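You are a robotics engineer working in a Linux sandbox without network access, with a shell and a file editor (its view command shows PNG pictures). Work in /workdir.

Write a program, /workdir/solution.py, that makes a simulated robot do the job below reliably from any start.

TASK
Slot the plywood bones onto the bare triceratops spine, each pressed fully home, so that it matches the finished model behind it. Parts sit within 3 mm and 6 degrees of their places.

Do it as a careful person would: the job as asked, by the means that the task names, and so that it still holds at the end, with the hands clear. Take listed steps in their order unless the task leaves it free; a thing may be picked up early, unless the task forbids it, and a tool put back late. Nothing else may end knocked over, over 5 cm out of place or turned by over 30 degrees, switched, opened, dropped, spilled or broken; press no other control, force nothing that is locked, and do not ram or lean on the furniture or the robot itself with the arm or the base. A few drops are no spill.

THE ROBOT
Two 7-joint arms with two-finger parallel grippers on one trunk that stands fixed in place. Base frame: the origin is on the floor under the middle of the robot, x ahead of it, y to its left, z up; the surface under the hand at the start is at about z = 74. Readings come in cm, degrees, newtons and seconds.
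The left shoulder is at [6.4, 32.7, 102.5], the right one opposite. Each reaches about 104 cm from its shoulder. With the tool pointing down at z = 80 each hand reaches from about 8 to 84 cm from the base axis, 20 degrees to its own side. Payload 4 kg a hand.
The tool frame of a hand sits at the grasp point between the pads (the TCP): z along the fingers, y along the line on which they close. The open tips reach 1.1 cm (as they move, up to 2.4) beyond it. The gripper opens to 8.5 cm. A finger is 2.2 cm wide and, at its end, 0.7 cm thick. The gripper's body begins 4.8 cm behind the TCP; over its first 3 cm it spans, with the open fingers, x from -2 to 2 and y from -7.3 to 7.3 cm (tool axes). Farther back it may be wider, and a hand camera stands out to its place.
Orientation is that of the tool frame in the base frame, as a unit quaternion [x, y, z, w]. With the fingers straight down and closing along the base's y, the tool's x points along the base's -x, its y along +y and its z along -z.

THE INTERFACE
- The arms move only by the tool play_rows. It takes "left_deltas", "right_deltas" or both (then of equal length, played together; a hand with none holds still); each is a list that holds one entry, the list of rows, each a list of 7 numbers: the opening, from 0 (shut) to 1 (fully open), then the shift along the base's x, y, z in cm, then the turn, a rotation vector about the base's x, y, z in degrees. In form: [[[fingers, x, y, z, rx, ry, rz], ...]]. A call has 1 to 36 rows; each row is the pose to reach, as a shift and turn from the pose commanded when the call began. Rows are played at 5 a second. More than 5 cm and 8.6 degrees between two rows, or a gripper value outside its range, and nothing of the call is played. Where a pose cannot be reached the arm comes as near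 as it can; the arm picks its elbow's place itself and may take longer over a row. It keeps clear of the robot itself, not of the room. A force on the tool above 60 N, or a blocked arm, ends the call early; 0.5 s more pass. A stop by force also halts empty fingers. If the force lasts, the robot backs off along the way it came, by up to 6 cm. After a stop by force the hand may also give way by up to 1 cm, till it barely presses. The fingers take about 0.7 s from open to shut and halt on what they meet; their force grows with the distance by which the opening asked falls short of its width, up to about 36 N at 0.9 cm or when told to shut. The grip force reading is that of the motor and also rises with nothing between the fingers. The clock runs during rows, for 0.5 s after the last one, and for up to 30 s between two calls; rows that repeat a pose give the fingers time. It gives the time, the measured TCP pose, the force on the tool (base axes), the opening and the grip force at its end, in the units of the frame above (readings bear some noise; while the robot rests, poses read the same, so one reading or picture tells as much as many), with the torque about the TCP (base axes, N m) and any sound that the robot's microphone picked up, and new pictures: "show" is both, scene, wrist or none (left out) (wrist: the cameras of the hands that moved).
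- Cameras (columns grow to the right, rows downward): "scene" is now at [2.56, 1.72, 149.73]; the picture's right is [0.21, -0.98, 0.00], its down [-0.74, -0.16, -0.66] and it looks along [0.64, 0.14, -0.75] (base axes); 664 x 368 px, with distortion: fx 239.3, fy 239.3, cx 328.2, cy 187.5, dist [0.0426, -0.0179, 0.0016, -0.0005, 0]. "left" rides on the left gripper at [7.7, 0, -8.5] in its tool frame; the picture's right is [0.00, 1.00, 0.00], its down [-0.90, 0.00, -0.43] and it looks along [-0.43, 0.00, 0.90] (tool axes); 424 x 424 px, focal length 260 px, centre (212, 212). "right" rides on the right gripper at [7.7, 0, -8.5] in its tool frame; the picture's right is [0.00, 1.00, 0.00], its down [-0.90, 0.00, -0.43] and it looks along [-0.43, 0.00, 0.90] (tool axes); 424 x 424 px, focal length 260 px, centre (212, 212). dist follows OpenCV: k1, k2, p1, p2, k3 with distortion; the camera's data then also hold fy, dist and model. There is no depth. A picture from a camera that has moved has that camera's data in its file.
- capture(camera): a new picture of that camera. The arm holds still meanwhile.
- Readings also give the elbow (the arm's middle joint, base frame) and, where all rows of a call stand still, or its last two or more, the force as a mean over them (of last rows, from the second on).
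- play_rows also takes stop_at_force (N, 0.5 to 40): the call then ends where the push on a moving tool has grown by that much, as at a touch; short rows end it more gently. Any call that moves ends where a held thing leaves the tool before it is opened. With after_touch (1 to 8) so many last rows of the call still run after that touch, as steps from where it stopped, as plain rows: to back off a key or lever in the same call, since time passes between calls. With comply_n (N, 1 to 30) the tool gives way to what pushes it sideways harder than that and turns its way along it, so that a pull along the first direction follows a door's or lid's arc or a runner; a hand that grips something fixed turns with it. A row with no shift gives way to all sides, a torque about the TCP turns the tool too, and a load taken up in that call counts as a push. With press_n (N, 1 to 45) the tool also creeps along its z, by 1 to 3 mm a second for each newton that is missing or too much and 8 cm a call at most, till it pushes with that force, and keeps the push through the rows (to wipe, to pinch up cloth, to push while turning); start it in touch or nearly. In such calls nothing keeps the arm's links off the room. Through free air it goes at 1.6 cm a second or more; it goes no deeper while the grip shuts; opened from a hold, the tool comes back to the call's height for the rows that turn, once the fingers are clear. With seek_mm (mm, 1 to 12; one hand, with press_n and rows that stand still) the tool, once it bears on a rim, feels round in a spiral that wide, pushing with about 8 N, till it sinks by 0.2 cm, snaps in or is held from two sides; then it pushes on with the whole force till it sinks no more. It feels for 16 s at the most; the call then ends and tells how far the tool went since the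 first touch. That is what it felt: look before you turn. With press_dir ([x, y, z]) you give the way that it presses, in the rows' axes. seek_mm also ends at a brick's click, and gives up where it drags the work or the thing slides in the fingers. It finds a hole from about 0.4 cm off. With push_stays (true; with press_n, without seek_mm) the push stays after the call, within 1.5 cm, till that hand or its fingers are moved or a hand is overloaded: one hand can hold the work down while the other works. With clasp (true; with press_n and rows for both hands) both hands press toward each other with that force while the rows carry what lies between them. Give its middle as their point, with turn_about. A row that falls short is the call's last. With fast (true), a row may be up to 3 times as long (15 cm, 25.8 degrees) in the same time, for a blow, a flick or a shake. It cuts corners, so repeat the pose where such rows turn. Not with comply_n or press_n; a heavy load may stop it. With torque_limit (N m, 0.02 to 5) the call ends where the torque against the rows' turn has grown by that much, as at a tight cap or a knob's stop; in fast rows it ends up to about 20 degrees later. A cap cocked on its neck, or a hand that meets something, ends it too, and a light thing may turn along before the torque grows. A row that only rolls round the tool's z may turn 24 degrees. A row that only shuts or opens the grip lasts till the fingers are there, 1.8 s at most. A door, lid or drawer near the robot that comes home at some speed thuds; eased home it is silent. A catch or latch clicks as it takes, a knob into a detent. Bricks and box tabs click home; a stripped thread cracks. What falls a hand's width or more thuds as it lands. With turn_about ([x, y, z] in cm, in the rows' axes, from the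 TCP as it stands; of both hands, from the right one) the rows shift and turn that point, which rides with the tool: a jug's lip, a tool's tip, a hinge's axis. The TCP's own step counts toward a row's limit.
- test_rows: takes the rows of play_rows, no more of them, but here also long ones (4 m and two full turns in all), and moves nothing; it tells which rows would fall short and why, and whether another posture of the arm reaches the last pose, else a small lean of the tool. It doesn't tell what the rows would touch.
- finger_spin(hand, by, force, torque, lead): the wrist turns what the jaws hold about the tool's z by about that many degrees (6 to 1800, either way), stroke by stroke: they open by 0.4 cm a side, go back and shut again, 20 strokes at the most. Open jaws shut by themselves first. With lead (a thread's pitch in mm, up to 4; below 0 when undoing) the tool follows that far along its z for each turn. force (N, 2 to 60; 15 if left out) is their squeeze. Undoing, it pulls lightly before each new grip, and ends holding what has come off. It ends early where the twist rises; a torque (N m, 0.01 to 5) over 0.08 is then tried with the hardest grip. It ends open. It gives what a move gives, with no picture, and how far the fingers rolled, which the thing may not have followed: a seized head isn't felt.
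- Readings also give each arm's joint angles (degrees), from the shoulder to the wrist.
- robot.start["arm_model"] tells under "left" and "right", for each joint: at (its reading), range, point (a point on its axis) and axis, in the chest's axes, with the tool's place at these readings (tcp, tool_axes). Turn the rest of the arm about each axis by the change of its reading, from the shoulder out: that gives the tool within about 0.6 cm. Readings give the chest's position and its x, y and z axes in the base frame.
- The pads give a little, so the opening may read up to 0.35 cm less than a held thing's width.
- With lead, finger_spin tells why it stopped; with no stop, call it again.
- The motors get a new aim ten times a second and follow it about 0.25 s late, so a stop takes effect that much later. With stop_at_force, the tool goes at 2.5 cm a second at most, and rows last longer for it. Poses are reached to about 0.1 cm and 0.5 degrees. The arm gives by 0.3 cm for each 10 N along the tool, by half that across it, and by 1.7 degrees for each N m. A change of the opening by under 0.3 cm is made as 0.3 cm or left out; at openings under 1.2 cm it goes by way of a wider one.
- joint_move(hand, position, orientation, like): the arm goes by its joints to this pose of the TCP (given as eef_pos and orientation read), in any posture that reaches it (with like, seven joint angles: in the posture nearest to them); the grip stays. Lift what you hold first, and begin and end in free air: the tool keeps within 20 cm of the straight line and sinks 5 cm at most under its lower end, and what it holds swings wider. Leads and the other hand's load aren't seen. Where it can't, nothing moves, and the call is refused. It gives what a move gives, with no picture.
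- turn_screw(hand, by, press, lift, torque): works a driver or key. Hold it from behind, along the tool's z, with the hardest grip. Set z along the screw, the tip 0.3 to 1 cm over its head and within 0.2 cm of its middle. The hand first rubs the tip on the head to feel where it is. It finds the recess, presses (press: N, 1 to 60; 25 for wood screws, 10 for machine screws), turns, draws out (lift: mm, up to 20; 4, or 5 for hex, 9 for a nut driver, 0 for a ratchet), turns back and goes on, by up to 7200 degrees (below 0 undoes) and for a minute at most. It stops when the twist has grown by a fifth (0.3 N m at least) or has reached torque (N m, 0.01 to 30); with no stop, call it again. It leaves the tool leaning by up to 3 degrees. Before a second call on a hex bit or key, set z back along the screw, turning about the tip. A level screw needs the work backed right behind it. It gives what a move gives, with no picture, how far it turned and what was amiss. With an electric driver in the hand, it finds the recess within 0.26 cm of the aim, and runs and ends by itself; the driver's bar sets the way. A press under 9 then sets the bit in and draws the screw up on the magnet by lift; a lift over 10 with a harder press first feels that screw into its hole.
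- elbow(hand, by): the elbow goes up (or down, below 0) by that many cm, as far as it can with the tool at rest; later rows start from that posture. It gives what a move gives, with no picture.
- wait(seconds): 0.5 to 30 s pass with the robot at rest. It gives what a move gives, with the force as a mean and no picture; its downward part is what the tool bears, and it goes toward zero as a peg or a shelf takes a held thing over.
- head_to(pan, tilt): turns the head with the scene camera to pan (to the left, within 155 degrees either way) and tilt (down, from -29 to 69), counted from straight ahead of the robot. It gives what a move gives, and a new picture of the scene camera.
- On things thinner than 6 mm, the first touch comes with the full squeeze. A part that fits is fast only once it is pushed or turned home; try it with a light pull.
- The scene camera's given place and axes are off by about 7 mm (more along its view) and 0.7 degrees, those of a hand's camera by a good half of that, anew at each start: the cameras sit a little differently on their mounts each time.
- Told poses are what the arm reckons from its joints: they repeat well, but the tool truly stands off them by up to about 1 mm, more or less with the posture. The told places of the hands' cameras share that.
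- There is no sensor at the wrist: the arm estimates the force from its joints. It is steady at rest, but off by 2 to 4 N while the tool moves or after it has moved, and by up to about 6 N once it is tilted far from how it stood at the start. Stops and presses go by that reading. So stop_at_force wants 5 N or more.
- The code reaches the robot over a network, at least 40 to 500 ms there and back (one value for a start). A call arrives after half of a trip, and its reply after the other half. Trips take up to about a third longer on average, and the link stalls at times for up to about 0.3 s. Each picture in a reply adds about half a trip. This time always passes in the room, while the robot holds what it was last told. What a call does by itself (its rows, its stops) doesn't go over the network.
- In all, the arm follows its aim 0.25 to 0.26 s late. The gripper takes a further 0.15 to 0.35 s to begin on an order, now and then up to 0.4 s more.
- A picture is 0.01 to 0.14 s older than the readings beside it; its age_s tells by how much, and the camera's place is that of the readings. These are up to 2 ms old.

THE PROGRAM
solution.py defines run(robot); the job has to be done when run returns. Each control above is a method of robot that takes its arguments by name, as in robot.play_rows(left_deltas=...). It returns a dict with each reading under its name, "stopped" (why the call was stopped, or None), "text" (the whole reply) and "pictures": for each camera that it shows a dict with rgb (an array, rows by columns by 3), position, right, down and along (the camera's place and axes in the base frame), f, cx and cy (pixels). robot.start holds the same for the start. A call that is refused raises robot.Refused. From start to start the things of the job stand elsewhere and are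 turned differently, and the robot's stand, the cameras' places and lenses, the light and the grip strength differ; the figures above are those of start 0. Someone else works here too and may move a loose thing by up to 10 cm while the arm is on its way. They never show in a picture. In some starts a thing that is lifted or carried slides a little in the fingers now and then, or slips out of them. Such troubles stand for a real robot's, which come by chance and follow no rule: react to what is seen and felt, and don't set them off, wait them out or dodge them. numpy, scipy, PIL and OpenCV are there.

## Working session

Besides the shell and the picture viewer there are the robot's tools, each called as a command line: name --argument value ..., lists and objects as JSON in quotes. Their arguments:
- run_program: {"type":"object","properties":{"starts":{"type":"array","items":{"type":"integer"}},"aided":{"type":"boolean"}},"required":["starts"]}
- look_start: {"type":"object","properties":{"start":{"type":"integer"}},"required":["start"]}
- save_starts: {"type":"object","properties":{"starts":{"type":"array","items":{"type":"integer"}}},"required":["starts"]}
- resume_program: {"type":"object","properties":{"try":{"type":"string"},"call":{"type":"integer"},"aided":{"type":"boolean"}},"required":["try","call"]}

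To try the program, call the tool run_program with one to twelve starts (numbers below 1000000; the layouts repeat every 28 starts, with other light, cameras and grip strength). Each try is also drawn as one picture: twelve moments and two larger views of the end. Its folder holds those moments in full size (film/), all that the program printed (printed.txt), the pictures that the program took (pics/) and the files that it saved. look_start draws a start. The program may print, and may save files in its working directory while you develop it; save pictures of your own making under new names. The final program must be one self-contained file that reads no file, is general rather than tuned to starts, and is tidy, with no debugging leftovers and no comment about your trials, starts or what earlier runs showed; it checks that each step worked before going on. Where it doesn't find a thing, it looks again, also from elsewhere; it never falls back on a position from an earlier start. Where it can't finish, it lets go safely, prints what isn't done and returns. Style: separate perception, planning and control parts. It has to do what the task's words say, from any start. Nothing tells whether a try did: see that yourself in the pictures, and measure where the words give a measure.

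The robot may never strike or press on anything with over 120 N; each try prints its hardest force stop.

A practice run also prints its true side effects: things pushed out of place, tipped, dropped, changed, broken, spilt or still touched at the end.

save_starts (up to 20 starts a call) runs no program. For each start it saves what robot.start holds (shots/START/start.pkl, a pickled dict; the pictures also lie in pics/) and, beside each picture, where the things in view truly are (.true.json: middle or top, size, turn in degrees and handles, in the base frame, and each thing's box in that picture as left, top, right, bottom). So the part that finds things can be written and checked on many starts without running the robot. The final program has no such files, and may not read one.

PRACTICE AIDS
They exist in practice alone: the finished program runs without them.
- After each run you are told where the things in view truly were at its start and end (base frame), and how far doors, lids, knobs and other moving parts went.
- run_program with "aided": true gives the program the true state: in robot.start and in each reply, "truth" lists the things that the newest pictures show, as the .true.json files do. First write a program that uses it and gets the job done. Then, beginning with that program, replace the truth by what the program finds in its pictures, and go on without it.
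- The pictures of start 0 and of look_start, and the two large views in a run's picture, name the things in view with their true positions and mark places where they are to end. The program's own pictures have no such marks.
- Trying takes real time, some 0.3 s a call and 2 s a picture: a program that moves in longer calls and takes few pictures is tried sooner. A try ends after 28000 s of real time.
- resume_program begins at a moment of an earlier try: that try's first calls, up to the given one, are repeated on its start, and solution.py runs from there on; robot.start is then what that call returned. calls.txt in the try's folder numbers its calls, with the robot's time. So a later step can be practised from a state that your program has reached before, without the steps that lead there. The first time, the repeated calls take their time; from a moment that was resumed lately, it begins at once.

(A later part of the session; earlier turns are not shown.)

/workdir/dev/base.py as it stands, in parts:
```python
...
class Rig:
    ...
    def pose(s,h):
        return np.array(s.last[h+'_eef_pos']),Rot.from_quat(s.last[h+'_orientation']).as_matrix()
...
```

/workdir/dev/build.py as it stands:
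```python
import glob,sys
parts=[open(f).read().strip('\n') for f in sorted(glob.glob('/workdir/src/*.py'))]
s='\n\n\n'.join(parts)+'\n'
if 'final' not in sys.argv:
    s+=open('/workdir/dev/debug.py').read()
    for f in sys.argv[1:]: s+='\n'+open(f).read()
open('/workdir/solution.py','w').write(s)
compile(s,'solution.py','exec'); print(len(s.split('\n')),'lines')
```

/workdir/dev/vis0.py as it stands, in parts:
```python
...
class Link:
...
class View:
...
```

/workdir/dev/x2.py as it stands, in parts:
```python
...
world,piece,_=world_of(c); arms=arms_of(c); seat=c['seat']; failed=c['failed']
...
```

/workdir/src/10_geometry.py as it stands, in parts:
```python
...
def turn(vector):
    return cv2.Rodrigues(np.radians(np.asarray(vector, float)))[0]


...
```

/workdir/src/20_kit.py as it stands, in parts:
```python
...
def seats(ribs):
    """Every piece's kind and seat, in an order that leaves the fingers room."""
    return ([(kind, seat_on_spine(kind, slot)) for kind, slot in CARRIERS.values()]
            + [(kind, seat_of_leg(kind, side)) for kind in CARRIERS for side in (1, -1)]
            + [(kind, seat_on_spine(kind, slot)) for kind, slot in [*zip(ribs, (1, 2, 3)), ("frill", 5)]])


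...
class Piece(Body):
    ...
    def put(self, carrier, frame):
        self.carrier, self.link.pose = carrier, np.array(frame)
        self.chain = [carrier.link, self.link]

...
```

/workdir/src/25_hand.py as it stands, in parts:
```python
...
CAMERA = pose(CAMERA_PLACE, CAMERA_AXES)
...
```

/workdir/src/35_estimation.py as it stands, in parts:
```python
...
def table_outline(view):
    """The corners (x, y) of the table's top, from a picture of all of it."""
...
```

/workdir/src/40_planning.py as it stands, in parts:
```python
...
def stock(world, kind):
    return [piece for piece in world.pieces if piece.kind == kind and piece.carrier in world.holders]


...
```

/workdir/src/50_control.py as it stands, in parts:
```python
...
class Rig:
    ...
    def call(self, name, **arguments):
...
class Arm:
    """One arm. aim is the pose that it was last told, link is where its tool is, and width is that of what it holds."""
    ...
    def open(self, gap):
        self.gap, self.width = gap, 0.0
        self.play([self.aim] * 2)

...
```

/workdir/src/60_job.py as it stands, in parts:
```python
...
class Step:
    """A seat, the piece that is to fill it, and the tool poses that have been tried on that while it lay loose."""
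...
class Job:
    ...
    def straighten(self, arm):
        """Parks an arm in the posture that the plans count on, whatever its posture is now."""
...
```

```bash
cd /workdir && sed -n 150,250p runs/037_start187/calls.txt | tr '\n' ';'; echo; grep -A4 "> calibrate" runs/038_start187/trace.txt; grep -A3 "finished model" runs/038_start187/trace.txt | head -20; sed -n 200,260p dev/debug.py; grep -n "robot.start\|start\[" src/*.py; sed -n 60,95p src/20_kit.py
```

```text
150 433.6 s play_rows;151 435.4 s play_rows;152 435.5 s capture;153 439.4 s play_rows;154 439.5 s capture;155 441.7 s play_rows;156 441.8 s capture;157 444.9 s play_rows;158 448.5 s play_rows;159 449.9 s play_rows;160 451.3 s play_rows;161 455.0 s play_rows;162 459.2 s play_rows;163 462.8 s play_rows;164 466.5 s play_rows;165 466.6 s capture;166 466.8 s capture;167 474.1 s play_rows;168 474.2 s capture;169 474.4 s capture;170 477.0 s play_rows;171 477.1 s capture;172 477.2 s capture;173 482.2 s play_rows;174 483.2 s play_rows;175 484.2 s play_rows;176 485.2 s play_rows;177 486.2 s play_rows;178 487.3 s play_rows;179 488.3 s play_rows;180 489.3 s play_rows;181 492.3 s play_rows;182 493.7 s play_rows;183 495.7 s play_rows;184 495.8 s capture;185 499.7 s play_rows;186 501.1 s play_rows;187 503.3 s play_rows;188 505.4 s play_rows;189 507.8 s play_rows;190 509.0 s play_rows;191 510.0 s play_rows;192 511.0 s play_rows;193 513.0 s play_rows;194 515.0 s play_rows;195 515.1 s capture;196 518.9 s play_rows;197 519.0 s capture;198 522.1 s play_rows;199 523.3 s play_rows;200 524.6 s play_rows;201 524.7 s capture;202 527.1 s play_rows;203 527.2 s capture;204 529.6 s play_rows;205 529.8 s capture;206 532.5 s play_rows;207 532.6 s capture;208 535.0 s play_rows;209 535.1 s capture;210 537.8 s play_rows;211 537.9 s capture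;212 540.7 s play_rows;213 540.8 s capture;214 543.2 s play_rows;215 543.3 s capture;216 546.5 s play_rows;217 550.3 s joint_move;218 551.9 s play_rows;219 554.7 s joint_move;220 557.7 s play_rows;221 557.8 s capture;222 560.2 s play_rows;223 560.4 s capture;224 563.2 s play_rows;225 563.3 s capture;226 566.0 s play_rows;227 566.1 s capture;228 568.7 s play_rows;229 568.8 s capture;230 571.5 s play_rows;231 571.6 s capture;232 574.0 s play_rows;233 574.1 s capture;234 576.7 s play_rows;235 576.8 s capture;236 579.2 s play_rows;237 579.3 s capture;238 581.2 s joint_move;239 582.9 s play_rows;240 585.4 s joint_move;241 588.3 s play_rows;242 588.4 s capture;243 591.1 s play_rows;244 597.3 s play_rows;245 598.7 s play_rows;246 600.3 s play_rows;247 606.0 s play_rows;248 609.5 s play_rows;249 609.7 s capture;250 609.8 s capture;
    > calibrate   
      fit [0.65] slack [ 0.01  0.01  0.   -0.02  0.02 -0.  ] [ 0.    0.01  0.   -0.02  0.01  0.  ] [-0.   -0.01 -0.02  0.01 -0.01  0.01] [-0.01 -0.01  0.01  0.02 -0.01  0.  ]
      mount [ 0.1   0.22 -0.64 -0.15  0.45  0.38]
      bone holder [68.45 31.92 73.98] -107.5 ERR [0.05 0.12] 0.5
      spine [68.05 -2.48 74.  ] -127.2 ERR [ 0.05 -0.08] 0.8
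--
    > calibrate   
      fit [0.7] slack [ 0.    0.    0.    0.    0.01 -0.  ] [ 0.  0.  0. -0. -0. -0.] [-0.    0.01 -0.   -0.   -0.01 -0.  ] [ 0.   -0.01 -0.    0.01  0.01  0.  ]
      mount [0.11 0.3  0.75 0.18 0.08 0.01]
      spine [67.85 -2.34 73.99] -127.2 ERR [-0.15  0.06] 0.8
      leg holder [ 56.91 -30.54  74.02] -90.4 ERR [0.11 0.06] 0.6
      finished model [102.2   -0.46  83.  ] -110.0
  > prepare  left
    > visit  left bone holder 
      #5 t23 l 11r [67.47 38.04 95.49] F [ 0.2  0.6 -0.7] gap 8.52 [-3, 37, 4, 72, -4, 59, -68] 
--
    > visit  right finished model  
      #22 t76 r 26r [83.24 -1.59 99.59] F [-1.2 -2.2  1.4] gap 8.52 [21, 55, -14, 39, 26, 53, 82] 
      #23 t79 r 9r [ 85.78   1.59 100.32] F [-0.7 -1.   0.9] gap 8.52 [28, 60, -11, 32, 38, 53, 106] 
      #24 capture {'camera': 'right'}
      > locate  finished model  
        fit [0.47 0.47 0.19 0.47 0.19 0.07 0.08] slack [ 0.    0.01 -0.   -0.01  0.01  0.02]
        finished model [100.66  -0.17  82.98] -113.9 ERR [0.16 0.03] 0.1
        = 0.47047768444134536 cpu 8.2
      =  cpu 8.4
    > rib_evidence  
    _wrap(Job, _n)
_wrap(Arm, "press")
for _n in ("plan_drag", "plan_push"):
    _wrap(_G, _n, lambda r, *a: _say(*((r.arm.hand, f"cost {r.cost:.1f}", "tip", transform(r.tool, UP * 2.44), "dir", r.tool[:3, 2], "in", r.entry, "by", r.leave) if r else ["none"])))
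_wrap(_G, "plan_slide", lambda r, *a: r and _say(r[0].name, r[1][:3, 3] - r[0].link.pose[:3, 3], deviation(r[0].link.pose, r[1])[5], r[2].hand, r[3][:3, 3]))


def print(*a, _print=print, **k):
    if not _STATE.get("replay"):
        _say("PRINT", *a)
    _print(*a, **k)


def run(robot):
    job = _STATE["job"] = Job(robot)
    _STATE["now"] = robot.start.get("truth")
    try:
        job.run()
    except Exception:
        _say(_tb.format_exc()); print(_tb.format_exc()[-300:])
    finally:
        print("done", sum(s.done for s in job.steps), "CPU", round(_time.process_time()), "calls", _STATE["n"], "t", job.rig.reading["t"])
        if not _STATE.get("replay"):
            _pickle.dump((robot.start, _LOG), open("log.pkl", "wb"))
src/40_planning.py:42:        model = start["arm_model"][hand]
src/40_planning.py:45:        self.shoulder = np.array(start["chest position"]) + (*points[0, :2], points[1, 2])
src/50_control.py:15:        self.robot, self.reading, self.snapped = robot, dict(robot.start), False
src/50_control.py:32:        self.model = ArmModel(rig.robot.start, hand)
src/50_control.py:36:        self.camera = camera_on_tool(self.aim, camera_pose(rig.robot.start["pictures"][hand]))
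    corners = [tuple(p) for p in back if min(abs(p[0] - x) for x, _ in SPINE_SLOTS) > 0.55]
    for (x, floor), side in itertools.product(SPINE_SLOTS, (-1, 1)):
        top = np.interp(x + side * 0.48, *back.T)
        corners += [(x + side * 0.48, top), (x + side * 0.321, top - 0.27), (x + side * 0.32, floor - 0.02)]
    head = [(9.63, 11.48), (10.31, 11.88), (13.05, 13.56), (13.17, 13.47), (11.02, 10.96), (12.63, 9.97),
            (13.85, 11.1), (13.74, 9.35), (14.94, 8.15), (14.83, 6.94), (13.89, 7.65), (12.35, 7.65), (13.91, 6.98),
            (13.42, 6.45), (10.19, 6.95), (9.05, 8.3), (8.23, 8.83)]
    belly = [(5.36, 9.47), (2.67, 9.92), (-0.08, 10.26), (-2.57, 10.39), (-5.59, 10.29), (-8.07, 10.08),
             (-10.16, 9.64), (-12.58, 8.71), (-16.27, 7.52)]
    return sorted(corners) + head + belly


BASE_OFFSET = -0.5
POST = block(0.44, 0.44, 7.4, "brown")
STAND = [(block(30, 14, 2.6, "wood"), (BASE_OFFSET, 0, 0)), (Plate(spine_outline(), PLY, "pale"), (0, 0, 0)),
         (POST, (-5.6, 0, 2.6)), (POST, (2.8, 0, 2.6))]
BOARDS = {"bone holder": [(block(19, 11.6, 1.8, "wood"), (0, 0, 0))],
          "leg holder": [(block(16, 7.8, 1.8, "wood"), (0, 0, 0))],
          "spine": STAND, "finished model": STAND}
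STOCK = {"bone holder": [("hip bone", 4.0, 4.4), ("shoulder bone", 4.0, 0), ("frill", 4.5, -4.4),
                         ("long rib", -5.5, 4.4), ("middle rib", -4.8, 0), ("short rib", -4.8, -4.4)],
         "leg holder": [("hind leg", 4, 2.5), ("hind leg", -4, 2.5), ("foreleg", 4, -2.5), ("foreleg", -4, -2.5)]}


def slot_end(kind):
    x, z = SLOT_ENDS[kind]
    return np.array([x, 0, z], float)


def seat_on_spine(kind, slot):
    """The pose, in the spine's frame, of a bone that is home in that slot."""
    x, floor = SPINE_SLOTS[slot]
    return pose((x, 0, floor), yaw=90) @ pose(-slot_end(kind))


def seat_of_leg(kind, side):
```

```bash
cd /workdir && cat src/36_strays.py
```

```text
# How each colour looks beside the table's, as (log red/green, log blue/green, log brightness):
# its middle, how far light and shade move it either way, and its scatter.
LOOKS = {"rim": ((0.34, -0.42, -0.3), (0.07, -0.12, -0.3), (0.045, 0.07, 0.22)),
         "brown": ((0.41, -0.5, -0.12), (0.08, -0.09, -0.38), (0.04, 0.05, 0.2)),
         "pale": ((0.05, -0.19, 0.5), (0.08, -0.15, -0.37), (0.035, 0.05, 0.22)),
         "yellow": ((0.21, -0.95, 0.25), (0.08, -0.18, -0.35), (0.06, 0.12, 0.28)),
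         "orange": ((0.53, -0.65, 0.0), (0.17, -0.15, -0.45), (0.06, 0.1, 0.24)),
         "green": ((-0.26, -0.55, 0.1), (0.04, -0.1, -0.5), (0.1, 0.11, 0.3)),
         "blue": ((-0.36, 0.33, 0.0), (0.14, -0.09, -0.3), (0.1, 0.1, 0.38))}
SCATTER = {"table": (0.03, 0.035, 0.25), "wood": (0.04, 0.05, 0.2), "grey": (0.04, 0.06, 1), "ply": (0.07, 0.1, 0.35)}
STRAY_STEPS = (7, 5, 4, 3, 2, 2)
CERTAIN = 0.62
OVEREXPOSED = 232


def nearest_shade(shade, colour):
    """The shade of that colour which comes nearest to this one."""
    middle, way, scatter = (np.array(values, np.float32) for values in LOOKS[colour])
    share = ((shade - middle) / scatter ** 2) @ way / ((way / scatter) ** 2).sum()
    return middle + np.clip(share, -1, 1)[..., None] * way


def unclipped(view, colour):
    """The view's shades, with overexposed channels set as that colour would have them."""
    brightest = np.subtract(*LOOKS[colour][:2], dtype=np.float32)
    tint = np.insert(brightest[:2], 1, 0)
    logs = np.insert(view.shade[..., :2], 1, 0, 2) + view.shade[..., 2:]
    clipped = (view.rgb > OVEREXPOSED) & (colour not in ("rim", "brown"))
    red, green, blue = np.moveaxis(np.where(clipped, (logs - tint).max(2, keepdims=True) + tint, logs), 2, 0)
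    return np.dstack([red - green, blue - green, np.where(clipped.any(2), brightest[2], green)])


def colour_cost(view, colour):
    shade, scatter = unclipped(view, colour), np.float32(LOOKS[colour][2])
    return (((shade - nearest_shade(shade, colour)) / scatter) ** 2).sum(2) + 2 * np.log(scatter.prod()) + 1.5


class Clue:
    """For each pixel of a view, how strongly it speaks for (1) or against (-1) a stray piece."""

    def __init__(self, world, view, piece):
        self.view, bodies = view, world.bodies()
        labels, nearness = (image[1::FINE, 1::FINE] for image in render(view, bodies))
        pixels = np.stack(np.meshgrid(*map(np.arange, view.mask.shape[::-1])), -1)
        rays = np.insert((pixels - view.centre) / view.focal, 2, 1, -1) @ view.pose[:3, :3].T
        to_table = (view.pose[2, 3] - TABLE_HEIGHT) / np.maximum(-rays[..., 2], 1e-3)
        self.depth = np.minimum(to_table, 1 / np.maximum(nearness, 1e-4)).astype(np.float32)
        on_table = world.inside_table(view.pose[:3, 3] + rays * to_table[..., None]) > 1.5
        counts = (view.mask > 0) & ((labels > 0) | on_table)

        expected, scatter = np.zeros_like(view.shade), np.zeros_like(view.shade) + np.float32(SCATTER["table"])
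        for label in np.unique(labels[counts]):
            here = labels == label
            shade, plate = np.median(view.shade[here & counts], 0), bodies[(int(label) - 1) // FACES].plate
            if label and plate.colour in LOOKS:
                expected[here] = nearest_shade(shade, plate.rim if label % FACES else plate.colour)
                scatter[here] = SCATTER["ply"]
            else:
                expected[here], scatter[here] = shade, SCATTER[plate.colour if label else "table"]
        near = np.ones((5, 5), np.uint8)
        scatter = cv2.dilate(scatter, near)
        off = view.shade - np.clip(view.shade, cv2.erode(expected, near), cv2.dilate(expected, near))
        surprise = np.minimum(((off / scatter) ** 2).sum(2), 16)
        face, rim = (np.clip((surprise + 2 * np.log(scatter.prod(2)) - colour_cost(view, colour)) / 6, -1, 1)
                     for colour in (piece.plate.colour, "rim"))
        self.map = (np.maximum(face, np.minimum(np.maximum(rim, surprise / 4 - 3.8), 0.3)) * counts).astype(np.float32)

    def at(self, points, blur):
        """What the view says of these points; nothing where they are hidden."""
        rows = points.reshape(-1, points.shape[-2], 3)
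        hidden = transform(inverse(self.view.pose), rows)[..., 2] > self.view.sample(self.depth, rows) + 0.6
        return (self.view.sample(cv2.GaussianBlur(self.map, (0, 0), blur), rows) * ~hidden).reshape(points.shape[:-1])


def lattice(low, high, step):
    return np.stack(np.meshgrid(*(np.arange(a, b + step / 2, step) for a, b in zip(low, high)), indexing="ij"), -1)


def likely_places(world, clues, lost_at):
    """The few places over the table to which the clues point most."""
    points = lattice((*world.table_top.min(0), TABLE_HEIGHT + 0.6), (*world.table_top.max(0), TABLE_HEIGHT + 15), 0.8)
    said = np.array([clue.at(points, 1.0) for clue in clues])
    total = said.sum(0).clip(0)
    agreed = (2 * total / np.maximum(np.abs(said).sum(0), 1) - 1).clip(0) * total * said.max(0) ** 2
    score = gaussian_filter(agreed, 2, mode="constant")
    score /= 1 + np.linalg.norm(points[..., :2] - lost_at[:2], axis=-1) / 25
    for _ in range(3):
        best = np.unravel_index(score.argmax(), score.shape)
        if score[best] > 0.01:
            yield points[best]
        score[np.linalg.norm(points - points[best], axis=-1) < 6] = 0


@functools.cache
def attitudes(symmetric):
    """Rotations that cover all the ways in which a plate may lie, in groups with the same normal."""
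    groups = []
    for slope in np.arange(0, 91 if symmetric else 181, 15):
        for side in np.linspace(0, 360, int(24 * np.sin(np.radians(slope))) + 1, endpoint=False):
            tipped = turn(UP * side) @ turn((90 + slope, 0, 0))
            groups.append([tipped @ turn((0, spin, 0)) for spin in range(0, 360, 12)])
    return np.array(groups)


def stray_guesses(world, clues, piece, place):
    """The poses near a place in which a piece best covers what the clues show, the best first."""
    step, reach, pad = 0.4, 11, 14
    points = lattice(place - step * (reach + pad), place + step * (reach + pad), step)
    buried = world.above_ground(points) < -0.2
    volumes = np.array([np.where(buried, -1, clue.at(points, 1.5)) for clue in clues], np.float32)
    sights = np.array([unit(place - clue.view.pose[:3, 3]) for clue in clues])
    spots = np.insert(piece.plate.inner_points(0.55), 1, 0, 1) - piece.plate.middle

    def weights(axes):
        return np.abs(sights @ axes[:, 1]).astype(np.float32) + 0.15

    def score(frame):
        cells = ((transform(frame, spots) - points[0, 0, 0]) / step).T
        return weights(frame[:3, :3]) @ [map_coordinates(volume, cells, order=1).mean() for volume in volumes]

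    rough = []
    for group in attitudes(piece.kind not in CARRIERS):
        volume = np.tensordot(weights(group[0]), volumes, 1)
        windows = np.lib.stride_tricks.sliding_window_view(volume, (2 * reach + 1,) * 3)
        for axes in group:
            sums = windows[tuple((np.round(spots @ axes.T / step).astype(int) + pad).T)].sum(0)
            best = np.array(np.unravel_index(sums.argmax(), sums.shape))
            rough.append((sums.max(), pose(points[tuple(best + pad)], axes)))
    guesses = []
    for frame in distinct(piece.kind, rough, 16):
        for size in (1, 1, 0.5, 0.5, 0.25):
            for move in np.vstack([np.eye(6), -np.eye(6)]) * size:
                frame = max(frame, frame @ pose(0.3 * move[:3], turn(6 * move[3:])), key=score)
        guesses.append((score(frame), frame))
    return [(score(frame), frame @ pose(-piece.plate.middle)) for frame in distinct(piece.kind, guesses, 7)]


def outline_guesses(board, views, piece):
    """The poses, flat on a board, in which a bone's outline best follows edges; its colour may pass for wood."""
    step, top, plate = 0.15, board.fixed[0], piece.plate
    corner = top.plate.high + (4, 4, PLY)
    points = transform(top.pose, lattice(corner * (-1, -1, 1), corner, step)[:, :, 0])
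    tensor = 0
    for view in views:
        image = view.sample(np.log(cv2.GaussianBlur(view.rgb, (0, 0), 0.7) + 3), points)
        gx, gy = (cv2.Sobel(image, cv2.CV_32F, *order) for order in ((0, 1), (1, 0)))
        xx, xy, yy = (gx * gx).sum(2), (gx * gy).sum(2), (gy * gy).sum(2)
        tensor += np.array([xx - yy, 2 * xy]) * view.sample(view.mask, points) / (xx + yy + 0.1)
    sides = np.roll(plate.border, -1, 0) - plate.border
    rated = []
    for yaw in range(0, 360, 4):
        axes = turn(UP * yaw) @ turn((90, 0, 0))
        flat, reach = axes[:2, ::2], int(np.linalg.norm(plate.high - plate.middle) / step) + 2
        cells = np.round((plate.border + sides / 2 - plate.middle[::2]) @ flat.T / step).astype(int) + reach
        doubled = -((sides @ flat.T) @ (1, 1j)) ** 2 / np.linalg.norm(sides, axis=1)
        kernels = np.zeros((2, 2 * reach + 1, 2 * reach + 1), np.float32)
        kernels[:, cells[:, 0], cells[:, 1]] = doubled.real, doubled.imag
        score = sum(cv2.filter2D(layer, -1, kernel, borderType=cv2.BORDER_CONSTANT)
                    for layer, kernel in zip(tensor, kernels))
        best = np.unravel_index(score.argmax(), score.shape)
        rated.append((score[best], pose(points[best] - UP * PLY / 2, top.pose[:3, :3] @ axes) @ pose(-plate.middle)))
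    return distinct(piece.kind, rated, 2)


def distinct(kind, rated, count):
    """The best of the rated poses that are not alike."""
    kept = []
    for _, frame in sorted(rated, key=lambda entry: -entry[0]):
        if len(kept) == count:
            break
        if not any(np.all(np.array(separation(same, old)) < (1, 22)) for old in kept for same in equivalents(kind, frame)):
            kept.append(frame)
    return kept


def locate_stray(world, piece, clues, lost_at, usual):
    """Puts a lost piece where the clues most suggest that it lies. Returns how well its edges bear that out.

    usual are poses into which it may have dropped straight down.
    """
    def showing(point):
        return [clue for clue in clues if clue.view.shows(point)][-6:]

    def scenes(guess):
        piece.link.pose, views = guess, [clue.view for clue in showing(transform(guess, piece.plate.middle))]
        return [(view.around(piece.middle, 8), world.bodies() + [piece]) for view in views if len(views) > 1]

    def fitted(guess, whatever_colour=SURE):
        seen = scenes(guess)
        found = fit(seen, {piece.link: LOOSE_PLAY, **{view.slack: PAIR_PLAY for view, _ in seen}}, STRAY_STEPS)
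        rating, face = support(found, [piece]), transform(piece.pose, piece.plate.dots[::7])
        if seen and rating < whatever_colour:
            colour = np.mean([clue.at(face, 1.0) for clue in showing(transform(guess, piece.plate.middle))])
            rating *= min(1 + 0.6 * colour, 1)
        amount = sum(edges.agreement().sum() for edges in found if edges.body is piece)
        for view, _ in seen:
            view.slack.pose = np.eye(4)
        return rating * amount, rating, piece.link.pose

    def glance(guess):
        return support([edges for scene in scenes(guess) for edges in match(*scene, 3)], [piece])

    rough = [(score / (2 + rank), guess) for rank, place in enumerate(likely_places(world, clues, lost_at))
             if len(showing(place)) > 1 for score, guess in stray_guesses(world, showing(place), piece, place)]
    best = 0, 0, piece.link.pose
    for guess in distinct(piece.kind, rough, 10) + usual:
        if best[1] < CERTAIN:
            best = max(best, fitted(guess), key=by_first)
    for board in [*world.holders, world.spine]:
        views = [clue.view for clue in showing(board.link.pose[:3, 3])]
        if best[1] < SURE and len(views) > 1 and piece.kind not in CARRIERS:
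            best = max(best, *(fitted(guess, FAIR) for guess in outline_guesses(board, views, piece)), key=by_first)
    if piece.kind == "frill" and best[1] > 0.2:
        middle = transform(best[2], piece.plate.middle)
        spun = [turned_about(best[2], best[2][:3, 1] * angle, middle) for angle in range(15, 360, 15)]
        best = max(best, *map(fitted, sorted(spun, key=glance)[-3:]), key=by_first)
    _, rating, piece.link.pose = best
    return rating
```

```bash
cd /workdir && export OMP_NUM_THREADS=1 OPENBLAS_NUM_THREADS=1 && python3 - <<'E'
import pickle,json,numpy as np
start,log=pickle.load(open('runs/038_start187/log.pkl','rb'))
def conv(x):
    if isinstance(x,dict): return {k:conv(v) for k,v in x.items()}
    if isinstance(x,(list,tuple,np.ndarray)): return [conv(v) for v in x]
    return x.item() if hasattr(x,'item') else x
open('dev/d6.py','w').write(f'''# practice only: takes up try 037_start187 after call 197
_MODEL = {conv(start["arm_model"])!r}
camera_on_tool = lambda *a: CAMERA
_arm_init = Arm.__init__


def _arm_init6(self, rig, hand):
    class R:
        start = dict(rig.robot.start, arm_model=_MODEL, pictures={{hand: dict(position=(0, 0, 0), right=(1, 0, 0), down=(0, 1, 0), along=(0, 0, 1))}})
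    robot, rig.robot = rig.robot, R
    _arm_init(self, rig, hand)
    rig.robot = robot


def _ready6(self):
    w = self.world
    for arm, m in zip(self.arms, ([0.1, 0.22, -0.64, -0.15, 0.45, 0.38], [0.11, 0.3, 0.75, 0.18, 0.08, 0.01])):
        self.straighten(arm)
        arm.mount.pose, arm.calibrated = pose(m[:3], turn(m[3:])), True
    picture = self.rig.call("head_to", pan=0, tilt=50)["pictures"]["scene"]
    w.table_top = table_outline(View(picture, Link()))
    for b, (x, y, yaw) in zip(w.boards, ((68.45, 31.9, -107.5), (56.9, -30.55, -90.4), (68, -2.4, -127.3), (100.66, -0.17, -113.9))):
        b.link.pose = pose((x, y, b.height), yaw=yaw) @ pose((0.575 * (b not in w.holders), 0, 0))
        b.found = b.measured = True
    self.steps = [Step(kind, seat) for kind, seat in seats(("middle rib", "long rib", "short rib"))]
    for step in self.steps[:4]:
        step.piece, step.done = stock(w, step.kind)[0], True
        step.piece.put(w.spine, step.seat)
        step.piece.seat = step.seat


Arm.__init__, Job.get_ready = _arm_init6, _ready6
''')
E
grep -n "^HANDS\|^RIBS" src/*.py; python3 dev/build.py dev/d6.py
```

```text
src/00_head.py:16:HANDS = ("left", "right")
src/20_kit.py:46:RIBS = ("short rib", "middle rib", "long rib")
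3012 lines
```

resume_program --try "037_start187" --call 197 --aided true

```text
start 187: the program ran to its end; ended at 1342 s after 297 calls; force stops 0; side effects: none; picture: runs/039_start187/film.png
truly, at the start (base frame, cm): dinosaur spine middle [68.0, -2.4, 80.8], turned -128.0 degrees; middle rib middle [69.8, 36.4, 78.1], turned 162.0 degrees; long rib middle [74.2, 35.7, 78.9], turned 162.0 degrees; short rib middle [65.6, 37.7, 77.4], turned 162.0 degrees; brown hip bone middle [71.3, 26.7, 77.3], turned 162.0 degrees; green hind leg middle [59.4, -26.7, 79.6], turned -91.0 degrees; green hind leg middle [59.3, -34.7, 79.6], turned -91.0 degrees; yellow shoulder bone middle [67.1, 28.0, 77.3], turned 162.0 degrees; blue foreleg middle [54.4, -26.6, 79.3], turned -91.0 degrees; blue foreleg middle [54.3, -34.6, 79.3], turned -91.0 degrees; orange frill middle [62.8, 28.9, 77.7], turned 162.0 degrees; leg holder middle [56.8, -30.6, 74.9], turned -91.0 degrees; bone holder middle [68.4, 31.8, 74.9], turned -108.0 degrees
truly, at the end (base frame, cm): dinosaur spine middle [68.0, -2.4, 80.8], turned -128.0 degrees; middle rib middle [70.2, 0.4, 85.4], turned 53.0 degrees; long rib middle [68.5, -1.8, 84.6], turned 52.0 degrees; short rib middle [66.7, -4.0, 85.8], turned 53.0 degrees; brown hip bone middle [71.9, 2.6, 86.1], turned 53.0 degrees; green hind leg middle [75.2, 1.2, 81.8], turned -127.0 degrees; green hind leg middle [69.6, 5.4, 81.8], turned -128.0 degrees; yellow shoulder bone middle [65.0, -6.3, 85.6], turned 52.0 degrees; blue foreleg middle [67.2, -9.2, 81.4], turned -127.0 degrees; blue foreleg middle [61.7, -4.9, 81.4], turned -127.0 degrees; orange frill middle [63.0, -9.0, 86.1], turned 52.0 degrees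; leg holder middle [56.4, -30.8, 74.9], turned -89.0 degrees
foreleg: the fingers did not find it in its holder
foreleg: the fingers did not find it in its holder
foreleg: the piece slipped out of the left hand
foreleg: it could not be picked up
middle rib: the piece slipped out of the left hand
done 10 CPU 155 calls 297 t 1341.9
```

```bash
cd /workdir && grep -v "^ *#" runs/039_start187/trace.txt | grep -v "is_due\|= False cpu 0.0\|= True cpu 0.0" | cut -c1-170 | sed -n 1,215p
```

```text
> straighten  left
> straighten  right
> advance  foreleg
  > take  foreleg
    > untwist 
    > sight  right leg holder [ 54.4 -35.6  82.7]
      > locate  leg holder  
        fit [0.37 0.48 0.48 0.04] slack [ 0.   -0.    0.01  0.    0.   -0.  ]
        leg holder [ 56.85 -30.51  74.02] -90.2 ERR [0.05 0.09] 0.8
      =  cpu 1.4
    > pinch  right [ 54.3 -35.6  82.7]
      > withdraw  right
    TROUBLE the fingers did not find it in its holder
  TROUBLE the fingers did not find it in its holder
PRINT foreleg: the fingers did not find it in its holder
> recover 
  > get_clear  left
  > get_clear  right
  > untwist 
> advance  foreleg
  > search  foreleg
    > observe  foreleg   
      > locate  leg holder  
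        fit [0.36 0.36 0.36 0.15] slack [0. 0. 0. 0. 0. 0.]
        leg holder [ 56.85 -30.51  74.  ] -90.2 ERR [0.05 0.09] 0.8
    > examine  foreleg   
      > observe  foreleg   
        > locate  leg holder  
          fit [0.26 0.26 0.26 0.06] slack [0. 0. 0. 0. 0. 0.]
          leg holder [ 56.85 -30.51  74.  ] -90.2 ERR [0.05 0.09] 0.8
      > observe  foreleg   
        > locate  leg holder  
          fit [0.31 0.3  0.3  0.  ] slack [0. 0. 0. 0. 0. 0.]
          leg holder [ 56.85 -30.51  74.  ] -90.2 ERR [0.05 0.09] 0.8
      > locate_stray  foreleg   
        stray 0.29 [ 54.6  -29.62  76.35] normal [-0.42  0.07 -0.91] ERR [ 0.2   2.38 -0.75] tilt 91/63
        = 0.2875576264715554 cpu 8.1
      > observe  foreleg   
        > locate  leg holder  
          fit [0.29 0.28 0.04 0.28] slack [0. 0. 0. 0. 0. 0.]
          leg holder [ 56.85 -30.51  74.  ] -90.2 ERR [0.05 0.09] 0.8
      > observe  foreleg   
        > locate  leg holder  
          fit [0.33 0.1  0.33 0.33] slack [0. 0. 0. 0. 0. 0.]
          leg holder [ 56.85 -30.51  74.  ] -90.2 ERR [0.05 0.09] 0.8
      > locate_stray  foreleg   
        stray 0.73 [ 54.33 -22.8   76.27] normal [ 1.   -0.01 -0.02] ERR [-0.07 -0.   -0.03] tilt 89/89
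        = 0.7313467335140176 cpu 9.8
      = True cpu 24.2
    = None cpu 25.7
  > pick_up  foreleg
    > plan_pickup   foreleg [5.1 3.5 2.9] 
      left cost 3.8 face w0.6 wk0.0 at [2.16 0.   4.9 ] fwd [-0.87  0.   -0.5 ] dir [-0.02 -0.49 -0.87] in [0.05 1.23 2.18] out [-1.52  0.55  2.52]
      =  cpu 8.6
    holds foreleg left tilt 60 tool in piece [2.16 0.   4.9 ] pad 3.0
    = None cpu 8.7
  > regrasp  foreleg
    relay 3.3 face w0.6 wk0.0 at [ 0.64  0.   10.07] fwd [ 0.17  0.   -0.98] [ 0.14 -0.57 -0.81] [ 0.14  0.57 -0.81]
    > hand_over  foreleg  [54.3  1.9 93.7]
      > gauge_held  foreleg  True
        fit [0.53] slack [-0.03 -0.01  0.02  0.01 -0.07  0.  ] [-0.02  0.01  0.01 -0.01 -0.08  0.01]
        in hand [ 0.01  0.04 -0.16 -0.04 -2.54  0.03] ERR [ 0.11  0.14 -0.07] tilt 29/29
    relay 1.8 None
    = None cpu 6.9
  > hover  right foreleg
    > watch  right foreleg
    > gauge  foreleg  
      fit [0.61] slack [-0.15  0.01 -0.05  0.02 -0.09  0.03]
      spine [67.86 -2.43 74.02] -127.2 ERR [-0.14 -0.03] 0.8
      grip [ 0.12 -0.02  0.04  0.19 -0.55  0.06] mounted [-0.1  0.  -0.1] [-0.2 -0.  -0. ]
      piece off seat [ 1.04 -0.21 14.76  2.33  3.06  0.01]
  > insert  foreleg
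    > gauge  foreleg  
      fit [0.63] slack [-0.16  0.01 -0.07  0.04 -0.11  0.04]
      spine [67.84 -2.41 74.03] -127.2 ERR [-0.16 -0.01] 0.8
      grip [ 0.13 -0.01  0.06  0.19 -0.48  0.06] mounted [-0.1 -0.  -0.1] [-0.1  0.2 -0.2]
      piece off seat [0.6  0.04 2.82 0.02 0.06 0.17]
    > press right [66.9 -9.6 86.9]
      =  cpu 0.0
  > release  foreleg
    > sits_home  right foreleg 
      > withdraw  right
      > gauge_seated  foreleg 
        fit [0.57] slack [ 0.    0.02 -0.01  0.02  0.02  0.04]
        seated [-0.01  0.   -0.09  0.06  0.14  0.02]
      =  cpu 0.7
  = None cpu 44.8
> advance  foreleg
  > take  foreleg
    > untwist 
    > sight  right leg holder [ 54.4 -27.6  82.7]
      > locate  leg holder  
        fit [0.25 0.25 0.25 0.  ] slack [0. 0. 0. 0. 0. 0.]
        leg holder [ 56.85 -30.51  74.  ] -90.2 ERR [0.25 0.09] -1.2
      > find  right leg holder
        > visit  right leg holder  
          > locate  leg holder  
            fit [0.24 0.24 0.24 0.01] slack [0. 0. 0. 0. 0. 0.]
            leg holder [ 56.85 -30.51  74.  ] -90.2 ERR [0.25 0.09] -1.2
        > visit  right leg holder  
          > locate  leg holder  
            fit [0.28 0.28 0.28 0.  ] slack [0. 0. 0. 0. 0. 0.]
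            leg holder [ 56.85 -30.51  74.  ] -90.2 ERR [0.25 0.09] -1.2
        > visit  right leg holder  
          > locate  leg holder  
            fit [0.78 0.79] slack [-0. -0.  0.  0. -0.  0.]
            leg holder [ 56.61 -30.49  74.01] -88.6 ERR [0.01 0.11] 0.4
        = None cpu 3.7
      =  cpu 4.7
    > pinch  right [ 54.  -27.6  82.7]
      > withdraw  right
    TROUBLE the fingers did not find it in its holder
  TROUBLE the fingers did not find it in its holder
PRINT foreleg: the fingers did not find it in its holder
> recover 
  > get_clear  left
  > get_clear  right
  > untwist 
> advance  foreleg
  > search  foreleg
    > observe  foreleg   
      > locate  leg holder  
        fit [0.85 0.85] slack [-0. -0.  0.  0. -0. -0.]
        leg holder [ 56.65 -30.53  74.01] -88.6 ERR [0.05 0.07] 0.4
    > examine  foreleg   
      > observe  foreleg   
        > locate  leg holder  
          fit [0.75 0.75] slack [-0.   -0.    0.    0.01 -0.   -0.  ]
          leg holder [ 56.59 -30.47  74.01] -88.6 ERR [-0.01  0.13] 0.4
      > observe  foreleg   
        > locate  leg holder  
          fit [0.78 0.78] slack [ 0. -0.  0.  0. -0. -0.]
          leg holder [ 56.64 -30.46  74.01] -88.7 ERR [0.04 0.14] 0.3
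      > locate_stray  foreleg   
        stray 0.39 [ 54.3  -32.21  78.  ] normal [ 0.99  0.04 -0.14] ERR [ 0.2  -0.21  0.9 ] tilt 107/63
        = 0.39117519203654944 cpu 5.0
      > observe  foreleg   
        > locate  leg holder  
          fit [0.76 0.76] slack [ 0. -0.  0.  0. -0. -0.]
          leg holder [ 56.59 -30.5   74.  ] -88.7 ERR [-0.01  0.1 ] 0.3
      > observe  foreleg   
        > locate  leg holder  
          fit [0.77 0.78] slack [ 0.   -0.    0.    0.01  0.    0.  ]
          leg holder [ 56.6  -30.5   74.01] -88.7 ERR [-0.   0.1] 0.3
      > locate_stray  foreleg   
        stray 0.71 [ 54.18 -31.95  77.13] normal [ 1.    0.02 -0.01] ERR [0.08 0.05 0.03] tilt 63/63
        = 0.7071670848976459 cpu 6.3
      = True cpu 14.6
    = None cpu 15.3
  > pick_up  foreleg
    > plan_pickup   foreleg [ 5.1 -3.5  2.9] 
      left cost 1.4 face w0.6 wk0.0 at [1.44 0.   7.93] fwd [-0.26  0.   -0.97] dir [ 0.   -0.75 -0.66] in [-0.01  1.87  1.66] out [0. 0. 0.]
      =  cpu 6.4
    TROUBLE the piece slipped out of the left hand
  TROUBLE the piece slipped out of the left hand
PRINT foreleg: the piece slipped out of the left hand
> recover 
  > get_clear  left
  > get_clear  right
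  > untwist 
> advance  foreleg
  > search  foreleg
    > observe  foreleg   
      > locate  leg holder  
        fit [0.82 0.82] slack [-0. -0.  0. -0.  0. -0.]
        leg holder [ 56.46 -30.57  74.01] -89.1 ERR [-0.04  0.03] -0.1
    > examine  foreleg   
      > observe  foreleg   
        > locate  leg holder  
          fit [0.74 0.74] slack [-0.   -0.01  0.01  0.01  0.    0.  ]
          leg holder [ 56.53 -30.55  74.02] -89.0 ERR [0.03 0.05] -0.0
      > observe  foreleg   
        > locate  leg holder  
          fit [0.87 0.85] slack [ 0.   -0.    0.01  0.01  0.    0.  ]
          leg holder [ 56.55 -30.52  74.02] -89.0 ERR [0.05 0.08] 0.0
      > locate_stray  foreleg   
        stray 0.78 [ 61.55 -30.03  75.78] normal [-0.29  0.   -0.96] ERR [ 0.05  0.17 -0.02] tilt 73/73
        = 0.7788090135136085 cpu 4.7
      = True cpu 6.3
    = None cpu 7.1
  > pick_up  foreleg
    > plan_pickup   foreleg [ 5.1 -3.5  2.9] 
      right cost 3.2 edge w3.7 wk0.3 at [-0.41 -1.98  5.3 ] fwd [0. 1. 0.] dir [-0.29  0.   -0.96] in [ 0.73 -0.    2.39] out [0. 0. 0.]
      =  cpu 8.2
    TROUBLE it could not be picked up
  TROUBLE it could not be picked up
PRINT foreleg: it could not be picked up
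> recover 
  > get_clear  left
  > get_clear  right
  > untwist 
> advance  foreleg
  > search  foreleg
    > observe  foreleg   
      > locate  leg holder  
        fit [0.85 0.85] slack [-0. -0.  0.  0. -0.  0.]
        leg holder [ 56.43 -30.75  74.01] -88.8 ERR [0.03 0.05] 0.2
    > examine  foreleg   
      > observe  foreleg   
        > locate  leg holder  
          fit [0.81 0.81] slack [-0.   -0.    0.01  0.01 -0.    0.  ]
          leg holder [ 56.48 -30.73  74.02] -88.7 ERR [0.08 0.07] 0.3
      > observe  foreleg   
        > locate  leg holder  
          fit [0.88 0.89] slack [ 0.   -0.01  0.01  0.01 -0.   -0.  ]
          leg holder [ 56.42 -30.75  74.03] -88.8 ERR [0.02 0.05] 0.2
      > locate_stray  foreleg   
        stray 0.79 [ 68.7  -35.1   74.46] normal [ 0.01 -0.03 -1.  ] ERR [-0.    0.1   0.16] tilt 91/90
        = 0.7942964008173383 cpu 3.2
      = True cpu 4.9
    = None cpu 5.7
  > pick_up  foreleg
    > plan_pickup   foreleg [ 5.1 -3.5  2.9] 
      right cost 4.1 edge w3.9 wk0.4 at [-0.58 -1.96  7.13] fwd [0. 1. 0.] dir [ 0.01 -0.03 -1.  ] in [-0.04  0.09  2.5 ] out [0. 0. 0.]
      =  cpu 8.0
```

```bash
cd /workdir && ls && wc -l src/*.py && ls dev && cat dev/build.py && diff -r src src_ctx12
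```

```text
cases
dev
final_run023.py
final_run035.py
pics
runs
shots
solution.py
src
src_ctx11
src_ctx12
src_ctx4
src_ctx5
src_ctx6
src_ctx7
src_ctx8
src_ctx9
start0
v
    26 src/00_head.py
   141 src/10_geometry.py
   219 src/20_kit.py
    74 src/25_hand.py
   325 src/30_perception.py
   183 src/35_estimation.py
   218 src/36_strays.py
   422 src/40_planning.py
   371 src/45_regrasping.py
   161 src/50_control.py
   597 src/60_job.py
  2737 total
b1.py
b2.py
b3.py
b4.py
b5.py
base.py
base2.py
build.py
cases.py
check.py
d1.py
d2.py
d3.py
d4.py
d5.py
d6.py
debug.py
drops.py
end023.txt
end024.txt
end035.txt
end036.txt
ex1.py
ex2.py
ex3.py
ex4.py
g1.py
g2.py
g3.py
g4.py
g5.py
g6.py
g7.py
kin.py
known.pkl
known0.pkl
lay.py
load.py
loose0.py
mont.py
reach.py
replay.py
s1.py
s2.py
show.py
sub.py
t1.py
t10.py
t2.py
t3.py
t4.py
t5.py
t6.py
t7.py
t8.py
t9.py
truth.py
u1.py
u2.py
v1.py
v2.py
v3.py
v4.py
v5.py
v6.py
v7.py
v8.py
v9.py
vis0.py
w1.py
w2.py
w3.py
w4.py
w5.py
w6.py
w7.py
w8.py
w9.py
x1.py
x10.py
x2.py
x3.py
x4.py
x5.py
x6.py
x7.py
x8.py
x9.py
y1.py
y2.py
y3.py
z1.py
z2.py
z3.py
z4.py
import glob,sys
parts=[open(f).read().strip('\n') for f in sorted(glob.glob('/workdir/src/*.py'))]
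s='\n\n\n'.join(parts)+'\n'
if 'final' not in sys.argv:
    s+=open('/workdir/dev/debug.py').read()
    for f in sys.argv[1:]: s+='\n'+open(f).read()
open('/workdir/solution.py','w').write(s)
compile(s,'solution.py','exec'); print(len(s.split('\n')),'lines')
diff -r src/35_estimation.py src_ctx12/35_estimation.py
108c108
<     board.measured = bool(board.measured or seen)
---
>     board.measured = board.measured or seen > 0
```

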